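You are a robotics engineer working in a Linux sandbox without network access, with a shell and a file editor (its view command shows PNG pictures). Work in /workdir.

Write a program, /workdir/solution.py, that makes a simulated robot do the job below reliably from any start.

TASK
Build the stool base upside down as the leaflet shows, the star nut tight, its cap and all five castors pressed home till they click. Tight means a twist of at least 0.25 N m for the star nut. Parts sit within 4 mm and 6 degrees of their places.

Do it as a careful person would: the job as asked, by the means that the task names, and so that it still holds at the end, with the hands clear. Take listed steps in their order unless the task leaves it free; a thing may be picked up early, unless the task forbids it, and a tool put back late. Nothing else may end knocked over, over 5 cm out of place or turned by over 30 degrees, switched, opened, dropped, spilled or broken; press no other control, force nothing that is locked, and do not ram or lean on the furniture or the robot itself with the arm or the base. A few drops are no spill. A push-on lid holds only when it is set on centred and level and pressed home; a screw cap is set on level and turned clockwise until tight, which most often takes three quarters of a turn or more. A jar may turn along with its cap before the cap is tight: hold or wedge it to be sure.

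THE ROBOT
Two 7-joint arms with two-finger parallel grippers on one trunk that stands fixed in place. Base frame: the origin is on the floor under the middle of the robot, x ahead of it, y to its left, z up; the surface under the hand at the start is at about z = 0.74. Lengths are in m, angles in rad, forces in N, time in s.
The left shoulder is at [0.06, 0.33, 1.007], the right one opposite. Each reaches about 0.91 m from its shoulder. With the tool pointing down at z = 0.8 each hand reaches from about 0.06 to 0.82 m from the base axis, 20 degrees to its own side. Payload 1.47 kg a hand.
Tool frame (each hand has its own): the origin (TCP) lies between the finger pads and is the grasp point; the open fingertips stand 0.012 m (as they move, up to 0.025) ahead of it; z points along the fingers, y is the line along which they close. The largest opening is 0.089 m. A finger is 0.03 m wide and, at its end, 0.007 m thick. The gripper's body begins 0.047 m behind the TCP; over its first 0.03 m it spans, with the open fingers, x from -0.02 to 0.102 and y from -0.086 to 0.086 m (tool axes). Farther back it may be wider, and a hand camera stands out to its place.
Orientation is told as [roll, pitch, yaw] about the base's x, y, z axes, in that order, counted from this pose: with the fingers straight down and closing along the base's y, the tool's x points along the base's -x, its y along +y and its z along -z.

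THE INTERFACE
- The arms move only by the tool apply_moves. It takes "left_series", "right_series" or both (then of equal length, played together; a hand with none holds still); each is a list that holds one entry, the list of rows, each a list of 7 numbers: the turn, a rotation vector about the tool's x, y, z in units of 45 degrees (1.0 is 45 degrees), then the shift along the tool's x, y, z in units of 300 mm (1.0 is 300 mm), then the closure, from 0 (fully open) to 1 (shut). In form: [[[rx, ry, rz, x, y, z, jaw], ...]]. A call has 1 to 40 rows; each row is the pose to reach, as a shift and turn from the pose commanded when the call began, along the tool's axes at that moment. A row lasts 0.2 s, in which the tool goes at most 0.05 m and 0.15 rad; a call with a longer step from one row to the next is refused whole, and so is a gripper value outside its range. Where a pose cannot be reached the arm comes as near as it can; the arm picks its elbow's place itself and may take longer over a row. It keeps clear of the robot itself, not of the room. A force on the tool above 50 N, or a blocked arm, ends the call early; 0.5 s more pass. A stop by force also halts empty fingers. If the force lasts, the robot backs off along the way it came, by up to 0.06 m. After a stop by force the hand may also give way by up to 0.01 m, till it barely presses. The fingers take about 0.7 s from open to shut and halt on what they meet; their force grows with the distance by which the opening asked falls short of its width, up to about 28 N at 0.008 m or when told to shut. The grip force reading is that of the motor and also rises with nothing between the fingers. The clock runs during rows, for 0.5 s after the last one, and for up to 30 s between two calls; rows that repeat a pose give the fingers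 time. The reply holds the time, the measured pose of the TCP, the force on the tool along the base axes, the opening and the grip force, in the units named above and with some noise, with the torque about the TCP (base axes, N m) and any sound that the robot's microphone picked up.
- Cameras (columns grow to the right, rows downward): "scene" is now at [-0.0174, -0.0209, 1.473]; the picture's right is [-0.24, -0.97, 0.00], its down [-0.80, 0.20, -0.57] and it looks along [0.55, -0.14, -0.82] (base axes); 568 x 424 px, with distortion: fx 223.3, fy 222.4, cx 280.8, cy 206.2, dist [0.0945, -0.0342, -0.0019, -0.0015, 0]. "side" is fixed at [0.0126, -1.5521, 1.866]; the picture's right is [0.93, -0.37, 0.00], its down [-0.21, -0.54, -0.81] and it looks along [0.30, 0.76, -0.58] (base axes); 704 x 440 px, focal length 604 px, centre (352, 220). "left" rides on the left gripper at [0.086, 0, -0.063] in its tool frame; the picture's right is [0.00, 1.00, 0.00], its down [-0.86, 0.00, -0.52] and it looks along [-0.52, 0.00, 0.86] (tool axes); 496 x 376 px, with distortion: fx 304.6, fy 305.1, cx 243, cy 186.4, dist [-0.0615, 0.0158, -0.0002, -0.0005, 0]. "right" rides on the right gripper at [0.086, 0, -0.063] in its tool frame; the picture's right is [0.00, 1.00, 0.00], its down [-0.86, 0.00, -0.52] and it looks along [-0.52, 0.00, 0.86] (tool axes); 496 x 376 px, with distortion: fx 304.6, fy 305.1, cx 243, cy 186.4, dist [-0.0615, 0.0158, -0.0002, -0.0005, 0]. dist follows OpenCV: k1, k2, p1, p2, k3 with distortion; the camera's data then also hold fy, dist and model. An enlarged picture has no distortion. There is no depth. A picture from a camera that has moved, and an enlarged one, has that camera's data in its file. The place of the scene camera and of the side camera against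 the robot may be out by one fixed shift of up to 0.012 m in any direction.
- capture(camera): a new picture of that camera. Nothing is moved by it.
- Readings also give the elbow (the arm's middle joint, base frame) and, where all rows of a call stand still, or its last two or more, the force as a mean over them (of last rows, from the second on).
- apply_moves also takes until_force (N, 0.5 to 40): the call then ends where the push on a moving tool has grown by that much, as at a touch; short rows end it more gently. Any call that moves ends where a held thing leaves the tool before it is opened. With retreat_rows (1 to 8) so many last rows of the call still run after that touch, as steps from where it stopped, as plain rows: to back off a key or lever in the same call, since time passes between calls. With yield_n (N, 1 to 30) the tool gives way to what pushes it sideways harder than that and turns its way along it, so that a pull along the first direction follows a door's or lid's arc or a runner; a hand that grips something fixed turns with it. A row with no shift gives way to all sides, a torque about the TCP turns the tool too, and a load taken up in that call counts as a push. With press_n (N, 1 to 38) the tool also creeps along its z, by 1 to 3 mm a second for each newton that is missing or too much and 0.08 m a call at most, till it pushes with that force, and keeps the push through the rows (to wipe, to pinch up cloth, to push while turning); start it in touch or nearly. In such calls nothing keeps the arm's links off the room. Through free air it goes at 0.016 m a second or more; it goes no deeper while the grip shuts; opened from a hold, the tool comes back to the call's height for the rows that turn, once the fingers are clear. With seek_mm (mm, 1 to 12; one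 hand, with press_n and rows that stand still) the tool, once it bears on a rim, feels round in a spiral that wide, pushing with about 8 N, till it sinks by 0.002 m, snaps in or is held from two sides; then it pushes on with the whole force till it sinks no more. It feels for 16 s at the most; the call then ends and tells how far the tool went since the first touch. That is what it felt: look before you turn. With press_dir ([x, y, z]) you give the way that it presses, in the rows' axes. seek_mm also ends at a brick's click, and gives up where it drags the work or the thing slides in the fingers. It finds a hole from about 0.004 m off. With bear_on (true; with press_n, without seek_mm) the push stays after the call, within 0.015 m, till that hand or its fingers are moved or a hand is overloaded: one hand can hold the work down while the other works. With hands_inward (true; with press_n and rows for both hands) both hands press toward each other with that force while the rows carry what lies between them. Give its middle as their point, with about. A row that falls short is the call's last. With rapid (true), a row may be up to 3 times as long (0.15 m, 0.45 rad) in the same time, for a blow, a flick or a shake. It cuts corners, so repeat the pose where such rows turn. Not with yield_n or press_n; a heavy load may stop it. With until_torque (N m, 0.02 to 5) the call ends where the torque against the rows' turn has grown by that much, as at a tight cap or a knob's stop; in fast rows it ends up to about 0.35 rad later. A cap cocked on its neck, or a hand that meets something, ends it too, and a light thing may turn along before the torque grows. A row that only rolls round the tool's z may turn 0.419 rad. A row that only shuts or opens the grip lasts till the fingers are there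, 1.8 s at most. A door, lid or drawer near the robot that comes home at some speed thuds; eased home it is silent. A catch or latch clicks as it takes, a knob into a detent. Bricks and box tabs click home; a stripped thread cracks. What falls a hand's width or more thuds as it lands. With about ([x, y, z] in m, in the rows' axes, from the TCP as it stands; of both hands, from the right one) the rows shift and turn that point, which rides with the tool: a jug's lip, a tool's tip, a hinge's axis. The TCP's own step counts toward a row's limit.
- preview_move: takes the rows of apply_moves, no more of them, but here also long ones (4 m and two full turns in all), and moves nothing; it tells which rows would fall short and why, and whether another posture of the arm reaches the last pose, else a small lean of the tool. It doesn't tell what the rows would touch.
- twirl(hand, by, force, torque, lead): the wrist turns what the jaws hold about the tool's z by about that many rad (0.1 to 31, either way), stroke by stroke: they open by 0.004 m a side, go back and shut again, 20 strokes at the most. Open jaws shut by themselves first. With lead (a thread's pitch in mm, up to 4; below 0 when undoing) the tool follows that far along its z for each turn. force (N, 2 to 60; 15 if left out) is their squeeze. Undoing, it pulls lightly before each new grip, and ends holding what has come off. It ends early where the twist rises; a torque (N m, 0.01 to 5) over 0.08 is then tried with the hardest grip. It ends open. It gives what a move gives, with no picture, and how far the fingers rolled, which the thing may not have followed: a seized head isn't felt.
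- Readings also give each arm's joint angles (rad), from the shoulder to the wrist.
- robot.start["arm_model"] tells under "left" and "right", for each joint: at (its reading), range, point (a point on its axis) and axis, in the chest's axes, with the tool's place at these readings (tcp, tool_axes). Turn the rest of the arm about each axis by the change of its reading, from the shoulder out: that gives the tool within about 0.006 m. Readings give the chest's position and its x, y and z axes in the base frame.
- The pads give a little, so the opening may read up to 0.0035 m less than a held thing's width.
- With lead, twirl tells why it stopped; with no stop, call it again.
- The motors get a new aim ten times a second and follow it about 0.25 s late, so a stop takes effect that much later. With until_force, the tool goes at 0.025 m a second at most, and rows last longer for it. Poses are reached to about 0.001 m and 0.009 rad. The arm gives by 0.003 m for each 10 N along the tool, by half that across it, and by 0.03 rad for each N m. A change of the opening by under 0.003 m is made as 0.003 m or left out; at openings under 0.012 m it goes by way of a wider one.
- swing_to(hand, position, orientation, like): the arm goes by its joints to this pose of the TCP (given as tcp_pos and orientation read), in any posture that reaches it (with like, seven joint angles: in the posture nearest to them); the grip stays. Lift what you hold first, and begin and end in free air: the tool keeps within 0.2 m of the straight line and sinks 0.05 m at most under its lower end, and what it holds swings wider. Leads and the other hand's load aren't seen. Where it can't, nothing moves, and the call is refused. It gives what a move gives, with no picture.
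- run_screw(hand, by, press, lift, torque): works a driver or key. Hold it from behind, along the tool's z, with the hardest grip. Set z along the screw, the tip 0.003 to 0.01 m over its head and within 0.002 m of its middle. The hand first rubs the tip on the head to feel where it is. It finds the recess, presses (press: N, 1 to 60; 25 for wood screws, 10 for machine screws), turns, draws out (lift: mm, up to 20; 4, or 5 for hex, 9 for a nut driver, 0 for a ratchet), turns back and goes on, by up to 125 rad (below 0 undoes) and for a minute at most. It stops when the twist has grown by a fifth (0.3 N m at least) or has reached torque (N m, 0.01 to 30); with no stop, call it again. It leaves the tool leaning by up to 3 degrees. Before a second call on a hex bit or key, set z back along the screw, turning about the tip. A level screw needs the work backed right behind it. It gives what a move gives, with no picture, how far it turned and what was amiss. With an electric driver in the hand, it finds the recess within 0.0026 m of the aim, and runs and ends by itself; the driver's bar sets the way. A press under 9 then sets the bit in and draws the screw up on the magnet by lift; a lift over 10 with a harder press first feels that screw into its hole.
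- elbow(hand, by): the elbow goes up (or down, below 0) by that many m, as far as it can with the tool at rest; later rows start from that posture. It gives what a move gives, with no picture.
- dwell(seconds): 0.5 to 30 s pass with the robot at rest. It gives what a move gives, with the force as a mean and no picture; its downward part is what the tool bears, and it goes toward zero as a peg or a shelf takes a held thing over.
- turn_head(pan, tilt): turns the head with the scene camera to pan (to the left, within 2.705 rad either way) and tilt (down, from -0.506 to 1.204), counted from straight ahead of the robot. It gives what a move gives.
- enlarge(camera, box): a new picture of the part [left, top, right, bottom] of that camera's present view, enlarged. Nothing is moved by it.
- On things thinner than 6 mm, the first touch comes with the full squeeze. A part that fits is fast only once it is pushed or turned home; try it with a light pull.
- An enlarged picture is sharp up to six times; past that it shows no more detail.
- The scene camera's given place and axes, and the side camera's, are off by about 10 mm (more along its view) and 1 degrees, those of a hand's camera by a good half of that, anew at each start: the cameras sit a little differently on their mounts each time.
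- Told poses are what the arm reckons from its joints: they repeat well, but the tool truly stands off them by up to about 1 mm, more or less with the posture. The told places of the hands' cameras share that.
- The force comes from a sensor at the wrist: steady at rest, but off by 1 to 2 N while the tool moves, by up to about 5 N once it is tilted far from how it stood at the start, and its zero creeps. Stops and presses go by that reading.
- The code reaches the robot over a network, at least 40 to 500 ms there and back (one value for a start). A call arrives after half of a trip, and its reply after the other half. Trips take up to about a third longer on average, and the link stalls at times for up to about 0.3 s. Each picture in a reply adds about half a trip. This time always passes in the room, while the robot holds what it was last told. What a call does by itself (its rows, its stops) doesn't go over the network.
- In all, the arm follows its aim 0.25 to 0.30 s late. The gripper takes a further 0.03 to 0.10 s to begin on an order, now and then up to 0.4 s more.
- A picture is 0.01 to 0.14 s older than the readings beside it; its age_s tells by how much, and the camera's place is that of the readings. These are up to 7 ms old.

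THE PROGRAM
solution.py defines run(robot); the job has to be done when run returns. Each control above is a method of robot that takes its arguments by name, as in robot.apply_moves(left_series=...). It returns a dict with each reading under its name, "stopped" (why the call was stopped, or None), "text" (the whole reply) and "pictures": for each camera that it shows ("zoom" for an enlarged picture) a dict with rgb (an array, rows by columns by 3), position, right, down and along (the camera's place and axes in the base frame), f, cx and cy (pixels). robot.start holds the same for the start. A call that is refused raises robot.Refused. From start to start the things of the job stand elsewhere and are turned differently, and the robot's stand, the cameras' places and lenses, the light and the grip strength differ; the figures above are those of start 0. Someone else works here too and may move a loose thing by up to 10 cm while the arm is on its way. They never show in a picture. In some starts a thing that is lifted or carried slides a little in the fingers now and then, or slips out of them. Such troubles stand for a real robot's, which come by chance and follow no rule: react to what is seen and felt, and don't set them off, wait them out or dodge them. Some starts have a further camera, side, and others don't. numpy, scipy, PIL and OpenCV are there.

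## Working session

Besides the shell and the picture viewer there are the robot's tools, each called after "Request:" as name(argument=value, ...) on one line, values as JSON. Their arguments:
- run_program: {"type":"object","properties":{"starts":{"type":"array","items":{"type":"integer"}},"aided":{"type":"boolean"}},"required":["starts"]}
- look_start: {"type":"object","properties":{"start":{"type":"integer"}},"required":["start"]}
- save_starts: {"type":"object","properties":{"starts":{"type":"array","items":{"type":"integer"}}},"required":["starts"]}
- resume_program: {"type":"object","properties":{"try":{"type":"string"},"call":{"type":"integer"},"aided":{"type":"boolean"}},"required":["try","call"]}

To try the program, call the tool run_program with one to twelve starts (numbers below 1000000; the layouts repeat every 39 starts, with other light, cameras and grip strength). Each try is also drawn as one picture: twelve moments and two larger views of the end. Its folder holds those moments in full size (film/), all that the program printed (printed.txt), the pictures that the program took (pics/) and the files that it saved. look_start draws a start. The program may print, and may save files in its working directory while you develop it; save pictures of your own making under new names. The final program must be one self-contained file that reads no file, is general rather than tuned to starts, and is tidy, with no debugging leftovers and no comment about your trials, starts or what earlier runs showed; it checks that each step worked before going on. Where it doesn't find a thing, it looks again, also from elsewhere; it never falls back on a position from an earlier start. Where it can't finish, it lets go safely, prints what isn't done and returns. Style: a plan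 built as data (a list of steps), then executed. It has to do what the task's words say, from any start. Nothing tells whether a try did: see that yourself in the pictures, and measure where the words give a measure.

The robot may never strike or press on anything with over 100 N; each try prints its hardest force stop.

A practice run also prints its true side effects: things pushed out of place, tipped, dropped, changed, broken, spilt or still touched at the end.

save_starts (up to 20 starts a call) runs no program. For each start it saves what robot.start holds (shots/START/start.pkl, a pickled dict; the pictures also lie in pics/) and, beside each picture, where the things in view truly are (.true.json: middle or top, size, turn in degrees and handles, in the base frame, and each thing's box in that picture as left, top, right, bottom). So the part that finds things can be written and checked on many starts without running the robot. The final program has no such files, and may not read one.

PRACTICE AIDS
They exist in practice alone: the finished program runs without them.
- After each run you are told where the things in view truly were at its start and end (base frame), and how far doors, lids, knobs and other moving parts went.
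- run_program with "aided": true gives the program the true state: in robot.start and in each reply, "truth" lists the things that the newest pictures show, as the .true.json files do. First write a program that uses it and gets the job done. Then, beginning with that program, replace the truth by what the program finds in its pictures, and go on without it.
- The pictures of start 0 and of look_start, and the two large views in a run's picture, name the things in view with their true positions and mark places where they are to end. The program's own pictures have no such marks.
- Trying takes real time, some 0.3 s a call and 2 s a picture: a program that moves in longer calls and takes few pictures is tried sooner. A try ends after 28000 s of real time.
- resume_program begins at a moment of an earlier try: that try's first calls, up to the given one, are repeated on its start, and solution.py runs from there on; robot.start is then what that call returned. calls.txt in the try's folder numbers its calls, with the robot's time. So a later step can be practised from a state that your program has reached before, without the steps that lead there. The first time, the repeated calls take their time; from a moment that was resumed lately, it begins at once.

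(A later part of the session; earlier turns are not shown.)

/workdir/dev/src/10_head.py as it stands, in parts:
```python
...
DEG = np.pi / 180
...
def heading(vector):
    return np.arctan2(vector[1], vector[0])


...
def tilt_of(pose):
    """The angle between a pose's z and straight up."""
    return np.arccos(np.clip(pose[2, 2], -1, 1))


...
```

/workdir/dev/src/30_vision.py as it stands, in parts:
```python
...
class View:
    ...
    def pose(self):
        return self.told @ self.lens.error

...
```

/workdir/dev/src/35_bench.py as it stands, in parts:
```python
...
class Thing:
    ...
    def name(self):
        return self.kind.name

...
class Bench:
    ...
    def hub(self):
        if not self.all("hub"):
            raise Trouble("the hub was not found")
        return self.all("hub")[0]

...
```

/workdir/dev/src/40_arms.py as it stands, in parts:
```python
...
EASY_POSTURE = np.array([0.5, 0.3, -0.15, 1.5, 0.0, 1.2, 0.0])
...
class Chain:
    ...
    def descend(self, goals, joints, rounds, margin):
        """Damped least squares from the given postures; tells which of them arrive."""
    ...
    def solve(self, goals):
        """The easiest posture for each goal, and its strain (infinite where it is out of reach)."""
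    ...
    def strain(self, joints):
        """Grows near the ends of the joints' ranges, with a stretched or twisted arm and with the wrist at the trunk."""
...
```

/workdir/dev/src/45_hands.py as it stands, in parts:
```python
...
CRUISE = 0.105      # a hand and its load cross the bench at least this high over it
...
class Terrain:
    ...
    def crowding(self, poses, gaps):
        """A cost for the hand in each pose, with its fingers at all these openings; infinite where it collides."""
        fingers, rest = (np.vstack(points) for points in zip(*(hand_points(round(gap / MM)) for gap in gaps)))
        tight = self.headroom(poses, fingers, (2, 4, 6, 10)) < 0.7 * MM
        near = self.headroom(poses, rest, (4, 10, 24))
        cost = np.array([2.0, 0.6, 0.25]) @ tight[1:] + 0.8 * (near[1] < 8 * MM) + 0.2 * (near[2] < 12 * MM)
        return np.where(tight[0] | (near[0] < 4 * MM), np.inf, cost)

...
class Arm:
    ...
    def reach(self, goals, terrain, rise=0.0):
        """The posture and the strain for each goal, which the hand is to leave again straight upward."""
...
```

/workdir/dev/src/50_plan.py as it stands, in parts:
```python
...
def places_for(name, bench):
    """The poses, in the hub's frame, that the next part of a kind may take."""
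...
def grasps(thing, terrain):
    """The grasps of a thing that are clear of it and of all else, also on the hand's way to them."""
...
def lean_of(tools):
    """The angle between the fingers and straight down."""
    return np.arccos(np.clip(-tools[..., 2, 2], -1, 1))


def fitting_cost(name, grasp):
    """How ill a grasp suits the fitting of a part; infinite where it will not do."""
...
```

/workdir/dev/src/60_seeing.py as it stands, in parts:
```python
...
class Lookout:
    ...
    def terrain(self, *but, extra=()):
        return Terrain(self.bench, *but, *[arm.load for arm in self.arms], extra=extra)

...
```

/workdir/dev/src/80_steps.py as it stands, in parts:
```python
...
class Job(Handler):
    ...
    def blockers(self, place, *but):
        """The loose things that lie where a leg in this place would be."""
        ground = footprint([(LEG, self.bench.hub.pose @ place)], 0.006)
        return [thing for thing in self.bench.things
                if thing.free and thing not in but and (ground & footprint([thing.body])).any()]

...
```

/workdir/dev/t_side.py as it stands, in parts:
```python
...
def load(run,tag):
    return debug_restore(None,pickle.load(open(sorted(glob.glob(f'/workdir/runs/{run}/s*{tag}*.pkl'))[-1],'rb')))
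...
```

```bash
cd /workdir/dev; cat > t_68.py <<'EOF'
from t_side import *
job=load('016_start68','end');b=job.bench
t=[t for t in b.things if t.name=='leg' and t.free][0]
for o in b.things: print(o.name,o.middle,round(tilt_of(o.pose)/DEG),o.free)
place=places_for('leg',b)[0];goal=b.hub.pose@place;print(goal[:3,3],job.blockers(place,t))
ter=job.terrain(t)
for g in grasps(t,ter):
    if np.isfinite(fitting_cost('leg',g)):
        print((g.tool[:3,3]*1000).round(0),round(lean_of(g.tool)/DEG),'crowd',ter.crowding([goal@g.tool],(g.width,g.width+.008)),[ (a.name[0],a.reach([t.pose@g.tool],ter,CRUISE)[1].round(2),a.reach([goal@g.tool],ter,CRUISE)[1].round(2)) for a in job.arms])
EOF
python3 t_68.py | head -50
```

```text
hub [0.52  0.01  0.778] 0 False
leg [0.613 0.087 0.759] 0 False
leg [0.477 0.121 0.759] 0 False
leg [ 0.491 -0.107  0.759] 0 False
leg [0.4   0.002 0.759] 0 False
leaflet [0.862 0.008 0.874] 0 False
plate [ 0.746 -0.281  0.746] 0 True
leg [0.57  0.474 0.759] 0 True
castor [ 0.637 -0.408  0.763] 90 True
castor [ 0.492 -0.5    0.763] 90 True
castor [ 0.615 -0.199  0.763] 90 True
castor [ 0.361 -0.081  0.763] 90 True
castor [ 0.402 -0.16   0.763] 90 True
nut [0.752 0.393 0.747] 0 True
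washer [0.737 0.291 0.759] 0 True
cap [0.65  0.205 0.746] 0 True
block [ 0.45  -0.322  0.754] 0 False
peg board [0.77  0.346 0.744] 0 False
[ 0.622 -0.054  0.74 ] []
[-40.   0.  42.] 0 crowd [0.25] [('l', array([0.]), array([inf])), ('r', array([inf]), array([0.]))]
[-36.   0.  36.] 30 crowd [3.05] [('l', array([0.01]), array([inf])), ('r', array([inf]), array([0.02]))]
[-44.   0.  36.] 30 crowd [inf] [('l', array([0.11]), array([0.72])), ('r', array([inf]), array([0.03]))]
[-38.   0.  37.] 15 crowd [0.85] [('l', array([0.]), array([inf])), ('r', array([inf]), array([0.01]))]
[-42.   0.  37.] 15 crowd [1.85] [('l', array([0.03]), array([inf])), ('r', array([inf]), array([0.]))]
[-28.   0.  41.] 0 crowd [0.] [('l', array([0.]), array([inf])), ('r', array([inf]), array([0.]))]
[-32.   0.  35.] 30 crowd [inf] [('l', array([0.11]), array([inf])), ('r', array([inf]), array([0.03]))]
[-24.   0.  35.] 30 crowd [0.] [('l', array([0.]), array([inf])), ('r', array([inf]), array([0.02]))]
[-30.   0.  36.] 15 crowd [1.] [('l', array([0.03]), array([inf])), ('r', array([inf]), array([0.]))]
[-26.   0.  36.] 15 crowd [0.] [('l', array([0.]), array([inf])), ('r', array([inf]), array([0.01]))]
[-15.   0.  40.] 0 crowd [0.] [('l', array([0.]), array([inf])), ('r', array([inf]), array([0.]))]
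[-19.   0.  34.] 30 crowd [inf] [('l', array([0.11]), array([inf])), ('r', array([inf]), array([0.03]))]
[-11.   0.  34.] 30 crowd [0.] [('l', array([0.]), array([inf])), ('r', array([inf]), array([0.08]))]
[-13.   0.  34.] 15 crowd [0.] [('l', array([0.]), array([inf])), ('r', array([inf]), array([0.01]))]
[-17.   0.  34.] 15 crowd [inf] [('l', array([0.02]), array([inf])), ('r', array([inf]), array([0.]))]
[ 0.  0. 38.] 0 crowd [0.] [('l', array([0.]), array([inf])), ('r', array([inf]), array([0.]))]
[ 4.  0. 32.] 30 crowd [0.] [('l', array([0.]), array([inf])), ('r', array([inf]), array([0.34]))]
[-4.  0. 32.] 30 crowd [inf] [('l', array([0.11]), array([inf])), ('r', array([inf]), array([0.03]))]
[ 2.  0. 33.] 15 crowd [0.] [('l', array([0.]), array([inf])), ('r', array([inf]), array([0.01]))]
[-2.  0. 33.] 15 crowd [inf] [('l', array([0.02]), array([inf])), ('r', array([inf]), array([0.]))]
[15.  0. 37.] 0 crowd [0.] [('l', array([0.]), array([inf])), ('r', array([inf]), array([0.]))]
[11.  0. 31.] 30 crowd [inf] [('l', array([0.11]), array([inf])), ('r', array([inf]), array([0.03]))]
[19.  0. 31.] 30 crowd [0.] [('l', array([0.]), array([inf])), ('r', array([inf]), array([1.28]))]
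[17.  0. 32.] 15 crowd [0.] [('l', array([0.]), array([inf])), ('r', array([inf]), array([0.01]))]
[13.  0. 32.] 15 crowd [1.] [('l', array([0.02]), array([inf])), ('r', array([inf]), array([0.]))]
[30.  0. 35.] 0 crowd [0.] [('l', array([0.]), array([inf])), ('r', array([inf]), array([0.]))]
[28.  0. 30.] 15 crowd [0.2] [('l', array([0.02]), array([inf])), ('r', array([inf]), array([0.]))]
[32.  0. 30.] 15 crowd [0.] [('l', array([0.]), array([inf])), ('r', array([inf]), array([0.01]))]
[24.  0. 34.] 30 crowd [inf] [('l', array([0.11]), array([inf])), ('r', array([inf]), array([0.03]))]
[36.  0. 34.] 30 crowd [0.] [('l', array([0.]), array([inf])), ('r', array([inf]), array([inf]))]
[42.  0. 34.] 0 crowd [0.] [('l', array([0.]), array([inf])), ('r', array([inf]), array([0.]))]
```

```bash
cd /workdir/dev; grep -n -E "^(TROUBLE|aside|pick|plan|examine|   leaning|hover|load|leg|seat|short|STATE|resurvey)" ../runs/016_start57/log.txt | awk '/plan castor/{f=1} f' | grep -v "^[0-9]*:plan" | cut -c1-150 | head -120
```

```text
1045:examine castor [ 0.3635 -0.2354  0.7632] 90 0.7531
1046:   leaning [ 0.3637 -0.2353  0.7647] 90 0.7535 0.001674
1051:leg [ 0.19 -0.62  0.12 -0.01 -0.07 -3.24] 0.8246
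1052:pick castor right cost 2.472 lean 45 45 slope -2.113e-05 open 0.065 [-0.      0.      0.0055]
1057:hover [-0.52 -0.08 -0.09 -0.04  0.86 -0.01] 0.799
1063:load [ 0.3   1.01 -0.44 -8.36  4.44  1.11] 0.855 0.2852
1069:load [ 0.18  0.06  0.04 -1.3   1.64 -1.67] 0.8294 0.7911
1070:leg [ 0.03  0.02  0.35 -0.01  0.06 -0.04] 0.5954
1074:load [ 0.  0.  0. -0.  0.  0.] 0.8546 0.8346
1075:leg [-0.14 -0.08  0.04 -0.    0.06 -0.03] 0.5801
1079:load [0. 0. 0. 0. 0. 0.] 0.8647 0.8447
1080:leg [-0.08 -0.05 -0.01 -0.    0.04 -0.02] 0.5645
1083:short 0.00154
1085:short 0.0002752
1087:short 0.0002752
1091:seat castor [ 0.13  2.36 -0.13] 0.01711 0.7426
1092:STATE 671 castor_done real 3108
1093:STATE 671 press_the_five_c real 3108
1104:examine castor [ 0.5088 -0.306   0.7632] 90 0.8641
1105:   leaning [ 0.509  -0.3059  0.7647] 90 0.8705 0.001686
1115:examine castor [ 0.6866 -0.2996  0.763 ] 90 0.6596
1116:   leaning [ 0.6871 -0.3001  0.7641] 90 0.677 0.001298
1123:leg [ 0.67 -2.58  0.08 -0.01 -0.05 -9.32] 0.8026
1124:pick castor right cost 3.936 lean 45 46.92 slope 1.856e-05 open 0.065 [-0.0057  0.      0.0201]
1129:hover [-0.42 -0.    1.   -0.09 -0.57 -0.03] 0.7637
1135:load [ 0.22  1.37 -0.56 -0.14 -5.54 10.19] 0.8513 0.2527
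1142:load [-0.06 -0.05  0.16 -6.65  2.9  -3.48] 0.7972 0.7624
1143:leg [-0.02 -0.02  0.82 -0.01  0.02  0.03] 0.6125
1147:load [ 0.  0.  0.  0. -0. -0.] 0.7917 0.7717
1148:leg [ 0.3   0.25  0.01  0.   -0.    0.  ] 0.5761
1152:load [-0.  0.  0.  0.  0. -0.] 0.8015 0.7815
1153:leg [-0.08 -0.06 -0.24  0.01 -0.02 -0.  ] 0.5718
1157:load [-0.  0.  0.  0. -0. -0.] 0.804 0.784
1158:leg [-0.03 -0.03 -0.05  0.01 -0.01 -0.  ] 0.5619
1162:short 0.001726
1164:short 0.001726
1166:short -0.0001611
1170:seat castor [0.4  0.78 0.06] 0.02649 0.6723
1171:STATE 715 castor_done real 3300
1172:STATE 715 press_the_five_c real 3300
1184:examine castor [ 0.4714 -0.573   0.763 ] 90 0.6887
1185:   leaning [ 0.4717 -0.5734  0.7641] 90 0.7059 0.001217
1192:leg [ -1.75   1.94  -0.04   0.01   0.04 -64.22] 0.3262
1193:TROUBLE press the five castors home a leg is not where it was fitted 
1214:resurvey [  0.   -0.2  -0.3   0.    0.  -12.2] 0.4128 [ -0.1  -0.1  -0.3  -0.   -0.  -15.2] 0.4145
1220:STATE 746 press_the_five_c real 3451
1229:examine castor [ 0.5081 -0.3055  0.7631] 90 0.7494
1230:   leaning [ 0.5077 -0.3061  0.7644] 89 0.7159 0.001634
1236:leg [-0.75 -2.72  0.09  0.03 -0.07  0.18] 0.7576
1237:pick castor right cost 3.257 lean 55 34.99 slope 6.212e-05 open 0.065 [-0.012  0.     0.019]
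1242:hover [ 1.21  0.08  0.15 -0.04 -0.02 -0.02] 0.8858
1245:TROUBLE press the five castors home the fingers met something on their way down to the castor 
1267:resurvey [ 0.5  1.1 -0.1 -0.  -0.1  9.3] 0.4178 [ 0.5  1.1 -0.1 -0.  -0.1  9.3] 0.4178
1273:STATE 782 press_the_five_c real 3571
1284:examine castor [ 0.4716 -0.5729  0.7631] 90 0.6967
1285:   leaning [ 0.4715 -0.5733  0.7646] 90 0.7121 0.001573
1293:leg [ 1.02 -2.07  0.06 -0.03 -0.05 -8.74] 0.7869
1294:pick castor right cost 2.913 lean 55 35 slope -3.863e-05 open 0.065 [-0.      0.      0.0055]
1299:hover [-0.61 -0.07  1.65 -0.13 -2.93 -0.03] 0.6723
1305:load [  0.87   0.79  -0.81 -28.74   9.64  16.6 ] 0.7936 0.2276
1310:load [ 0.  0.  0. -0.  0.  0.] 0.8044 0.7844
1311:leg [ 0.37  0.18  0.93 -0.02  0.04  0.04] 0.6046
1315:load [ 0.  0.  0.  0. -0.  0.] 0.8205 0.8005
1316:leg [ 0.02  0.01 -0.06 -0.02  0.04  0.04] 0.5793
1320:load [0. 0. 0. 0. 0. 0.] 0.8156 0.7956
1321:leg [-0.97 -0.47  0.07 -0.01 -0.    0.01] 0.3947
1325:load [ 0.  0.  0. -0.  0. -0.] 0.8054 0.7854
1326:leg [-0.29 -0.14  0.12 -0.   -0.    0.01] 0.4131
1330:short 0.01716
1333:short 0.001028
1335:short 0.0004225
1337:short 0.0004225
1341:seat castor [ 2.29 -0.21 -0.1 ] 0.03492 0.72
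1342:STATE 821 castor_done real 3760
1343:STATE 821 press_the_five_c real 3760
1354:examine castor [ 0.5458 -0.2773  0.763 ] 90 0.6372
1355:   leaning [ 0.5461 -0.277   0.7642] 90 0.6367 0.001417
1358:aside castor [ 0.5458 -0.2773  0.763 ] -> [ 0.518  -0.594   0.7696] 90
1359:pick castor right cost 1.3 lean 15 104.5 slope 5.315e-05 open 0.065 [ 0.0021 -0.      0.0182]
1363:hover [ 0.13  0.31  1.35 -0.19  0.07 -0.02] 0.7597
1369:load [  0.52   0.09  -0.52   5.18  -6.45 -37.23] 0.3799 0.3069
1370:TROUBLE press the five castors home the castor is not in the fingers as it was taken 
1376:load [ -0.5   -0.01   0.12  -1.85 -12.09 -49.61] 0.4118 0.351
1402:resurvey [ 3.   0.7  0.   0.  -0.1 -2.8] 0.3653 [ 3.   0.7  0.1  0.  -0.1 -2.6] 0.3649
1407:STATE 867 press_the_five_c real 3897
1417:examine castor [ 0.5192 -0.5947  0.7631] 90 0.6967
1418:   leaning [ 0.5189 -0.5952  0.7644] 90 0.6989 0.001318
1425:leg [  1.88  -1.47   0.01  -0.    -0.   -45.78] 0.3308
1426:TROUBLE press the five castors home a leg is not where it was fitted 
1446:resurvey [-0.1  0.  -0.1 -0.  -0.1  1.2] 0.3649 [-0.1  0.  -0.1 -0.  -0.1  1.2] 0.3642
1451:STATE 897 press_the_five_c real 3990
1461:examine castor [ 0.5192 -0.595   0.7631] 90 0.6924
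1462:   leaning [ 0.5187 -0.5953  0.7644] 90 0.6941 0.001329
1469:leg [-5.85 -0.59  0.08  0.15 -0.04 -9.66] 0.7769
1470:pick castor right cost 2.264 lean 45 45 slope -3.409e-05 open 0.065 [0.     0.     0.0055]
1475:hover [-0.94 -0.09  1.09 -0.07  0.57 -0.03] 0.7958
1481:load [ -0.15   0.9   -0.3  -12.48  10.65  19.07] 0.8696 0.2323
1487:load [ 0.  0.  0. -0. -0. -0.] 0.8728 0.8528
1488:leg [ 0.89 -0.24  0.3  -0.    0.06  0.04] 0.5402
1492:load [ 0.  0.  0.  0. -0.  0.] 0.8652 0.8452
1493:leg [-0.25  0.07  0.23 -0.    0.06  0.03] 0.5097
1497:load [-0.  0.  0.  0.  0.  0.] 0.8826 0.8626
1498:leg [ 0.26 -0.07 -0.13 -0.01  0.05  0.02] 0.4571
1502:load [ 0.  0. -0. -0. -0.  0.] 0.8715 0.8515
1503:leg [-0.07  0.02 -0.02 -0.01  0.05  0.02] 0.4555
1507:short 0.001742
1509:short 0.0004289
1511:short -0.001041
1516:seat castor [ 1.84  1.19 -0.07] 0.0536 0.7106
1517:STATE 936 castor_done real 4083
1518:STATE 936 press_the_five_c real 4083
1528:examine castor [ 0.509  -0.3087  0.7626] 90 0.622
1529:   leaning [ 0.5093 -0.3083  0.7626] 89 0.6404 0.0009834
1531:aside castor [ 0.509  -0.3087  0.7626] -> [ 0.422  -0.25    0.7696] 90
1532:pick castor right cost -0.3862 lean 0.003536 90 slope -6.17e-05 open 0.065 [-0.      0.      0.0055]
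1538:hover [ 2.61  0.38  2.32 -0.21 36.69 -0.09] 0.6995
1541:TROUBLE press the five castors home the fingers met something on their way down to the castor 
1563:resurvey [ 1.7  2.5  0.1  0.  -0.1 -5.8] 0.4048 [ 1.7  2.5  0.1  0.  -0.1 -5.8] 0.4047
1567:STATE 972 press_the_five_c real 4164
1576:examine castor [ 0.5064 -0.3085  0.7631] 90 0.7786
```

```bash
cd /workdir/dev; sed -n '1186,1193p;1236,1245p;1528,1541p' ../runs/016_start57/log.txt | cut -c1-200; cat sh.py; python3 - <<'EOF'
from t_side import *
job=load('016_start57','end');b=job.bench
for o in b.things: print(o.name,o.middle,round(tilt_of(o.pose)/DEG),round(heading(o.pose[:3,0])/DEG),o.free)
EOF
```

```text
plan castor [ 0.5473 -0.2742  0.7627] 6.75
plan castor [ 0.5088 -0.306   0.7632] 4.622
plan castor [ 0.4714 -0.573   0.763 ] 3.012
    #724 t=1645.2 r swing  [0.5433, -0.1646, 0.8621] F [-0.2, 0.8, -1.9] M [-0.25, 0.01, -0.02] gap 0.0889 0.1  
    #725 t=1646.2 r apply  [0.544, -0.1633, 0.857] F [-0.1, 0.7, -1.6] M [-0.21, 0.03, -0.02] gap 0.0889 0  
    #726 look r [-0.9  0.  -1.1 -2.  -3.7 -2.8]
leg [ -1.75   1.94  -0.04   0.01   0.04 -64.22] 0.3262
TROUBLE press the five castors home a leg is not where it was fitted 
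leg [-0.75 -2.72  0.09  0.03 -0.07  0.18] 0.7576
pick castor right cost 3.257 lean 55 34.99 slope 6.212e-05 open 0.065 [-0.012  0.     0.019]
    #756 t=1719.7 r apply  [0.5413, -0.1652, 0.9027] F [-0.3, 0.9, -1.8] M [-0.26, 0.01, -0.01] gap 0.0889 0  
    #757 t=1725.6 r swing  [0.5039, -0.3131, 0.9033] F [-0.1, 0.1, -1.2] M [0.14, -0.11, -0.01] gap 0.0889 0.1  
    #758 t=1726.7 r apply  [0.5039, -0.3132, 0.8436] F [-0.1, 0.2, -1.3] M [0.15, -0.13, -0.01] gap 0.0889 0.1  
    #759 look r [ 0.1 -0.3  0.3  1.1 -0.   4.1]
hover [ 1.21  0.08  0.15 -0.04 -0.02 -0.02] 0.8858
    #760 t=1728.2 r apply  [0.5053, -0.3142, 0.8347] F [-0.2, 0.2, -1.1] M [0.12, -0.11, -0.01] gap 0.0647 0  
    #761 t=1730.7 r apply {'until_force': 6} [0.5053, -0.3144, 0.796] F [-0.5, 0.1, -0.2] M [0.16, -0.11, -0.02] gap 0.0647 0.1 stopped in row 10 (right hand): the force on the tool changed by as much
TROUBLE press the five castors home the fingers met something on their way down to the castor 
examine castor [ 0.509  -0.3087  0.7626] 90 0.622
   leaning [ 0.5093 -0.3083  0.7626] 89 0.6404 0.0009834
plan castor [ 0.509  -0.3087  0.7626] None
aside castor [ 0.509  -0.3087  0.7626] -> [ 0.422  -0.25    0.7696] 90
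pick castor right cost -0.3862 lean 0.003536 90 slope -6.17e-05 open 0.065 [-0.      0.      0.0055]
    #945 t=2177.9 r apply  [0.2805, -0.5603, 1.0601] F [-0.4, 0.4, -1.6] M [-0.07, -0.11, -0.02] gap 0.0889 0.1  
    #946 t=2181.3 l swing  [0.2798, 0.5598, 1.0597] F [0.6, -0.2, 1.8] M [0.01, 0.18, 0.04] gap 0.0889 0  
    #947 t=2184.8 r swing  [0.5089, -0.3082, 0.8558] F [-0.1, 0.6, -1.1] M [-0.06, 0.01, 0.01] gap 0.0889 0  
    #948 t=2185.7 r apply  [0.5087, -0.3095, 0.8291] F [-0.2, 0.7, -0.9] M [-0.09, 0.0, 0.01] gap 0.0889 0.1  
    #949 look r [-0.4  0.4 -0.  -0.4 -2.4 -1.3]
hover [ 2.61  0.38  2.32 -0.21 36.69 -0.09] 0.6995
    #950 t=2187.2 r apply  [0.5069, -0.3074, 0.8178] F [-0.1, 0.5, -0.9] M [-0.06, 0.01, 0.0] gap 0.0647 0  
    #951 t=2189.3 r apply {'until_force': 6} [0.5075, -0.3074, 0.7919] F [-0.4, 0.3, 0.4] M [-0.06, 0.06, 0.02] gap 0.0653 0.1 stopped in row 8 (right hand): the force on the tool changed by as much a
TROUBLE press the five castors home the fingers met something on their way down to the castor 
import sys
from dv import *
run=sys.argv[1]
if not os.path.isdir(run): run=sorted(glob.glob(f'/workdir/runs/*{run}'))[-1]
ns=[int(a) for a in sys.argv[2:] if a.isdigit()]
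o=dict(a.split('=') for a in sys.argv[2:] if '=' in a)
show(run,ns,cols=int(o.get('c',3)),w=int(o.get('w',496)),s=int(o.get('s',1)),raw='raw' in o,gamma=float(o.get('g',0.7)))
hub [ 0.486 -0.016  0.778] 0 0 False
leg [ 0.387 -0.085  0.759] 0 -144 False
leg [ 0.519 -0.131  0.76 ] 0 -72 False
leg [ 0.606 -0.015  0.759] 0 0 False
leg [0.526 0.094 0.759] 0 70 False
plate [ 0.486 -0.016  0.784] 0 80 False
leg [0.39  0.055 0.759] 0 144 False
castor [ 0.323 -0.145  0.803] 0 80 False
castor [0.347 0.099 0.803] 0 178 False
nut [ 0.487 -0.017  0.801] 0 74 False
washer [ 0.486 -0.016  0.792] 0 -80 False
cap [ 0.486 -0.016  0.814] 0 -20 False
castor [ 0.555 -0.213  0.804] 0 141 False
castor [0.562 0.179 0.803] 0 -123 False
leaflet [ 0.87  -0.154  0.873] 0 -2 False
castor [ 0.507 -0.307  0.763] 90 -165 True
block [ 0.448 -0.422  0.753] 0 0 False
peg board [0.6   0.296 0.743] 0 84 False
```

```bash
cd /workdir/dev; cat > t_68.py <<'EOF'
from t_side import *
job=load('016_start68','end');b=job.bench
t=[t for t in b.things if t.name=='leg' and t.free][0]
place=places_for('leg',b)[0];goal=b.hub.pose@place
ter=job.terrain(t)
g=[g for g in grasps(t,ter) if np.isfinite(fitting_cost('leg',g))][5]
c=job.arms[0].chain;G=goal@g.tool
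print(c.solve([G]))
rng=np.random.default_rng(0)
seeds=EASY_POSTURE+rng.normal(size=(300,7))*[.5,.3,.8,.3,.8,.3,2]
j,ok=c.descend(np.repeat(G[None],300,0),seeds,24,0.12);s=c.strain(j);o=np.argsort(np.where(ok,s,99))[:6];print(ok.mean(),j[o],s[o])
j,ok=c.descend(np.repeat(G[None],3,0),np.array([[*EASY_POSTURE[:6],a] for a in (-2.1,0,2.1)]),24,0.12);print(j,ok)
EOF
python3 t_68.py
```

```text
(array([[ 0.483,  0.844,  0.169,  1.355, -0.156,  0.954, -2.934]]), array([inf]))
0.016666666666666666 [[ 0.17   0.957  0.649  1.329 -0.605  1.052 -2.793]
 [ 1.247  1.2   -1.117  1.289  1.067  1.274  2.7  ]
 [ 1.076  0.988 -0.725  1.322  0.678  1.08   2.838]
 [ 0.97   0.921 -0.543  1.336  0.503  1.02   2.919]
 [ 0.967  0.919 -0.538  1.337  0.498  1.019  2.921]
 [ 0.482  0.844  0.17   1.355 -0.157  0.954 -2.934]] [0.446 0.451 0.457 0.596 0.602 0.61 ]
[[ 0.483  0.844  0.169  1.355 -0.156  0.954 -2.934]
 [ 0.852  0.873 -0.36   1.348  0.332  0.978  2.934]
 [ 0.851  0.872 -0.358  1.348  0.329  0.978  2.934]] [False False False]
```

```bash
cd /workdir/dev; ls; wc -l src/*
```

```text
base0.py
build.py
dv.py
e1.py
e2.py
e3.py
ed.py
exp1.py
exp2.py
exp3.py
exp4.py
exp5.py
exp_lib.py
lg.py
m.png
m1.png
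m2.png
meas.py
meas1.pkl
meas2.py
mont.py
rect.py
sh.py
src
src_old2
src_old3
t.log
t.py
t2.py
t_68.py
t_cap.py
t_fit.py
t_mount.py
t_ref.py
t_side.py
t_side2.py
t_side3.py
truth.py
x_castor.py
   127 src/10_head.py
    83 src/15_debug.py
   185 src/20_shapes.py
   222 src/30_vision.py
   317 src/35_bench.py
    76 src/40_arms.py
   231 src/45_hands.py
   319 src/50_plan.py
   256 src/60_seeing.py
   138 src/70_handling.py
   252 src/80_steps.py
    80 src/90_run.py
  2286 total
```

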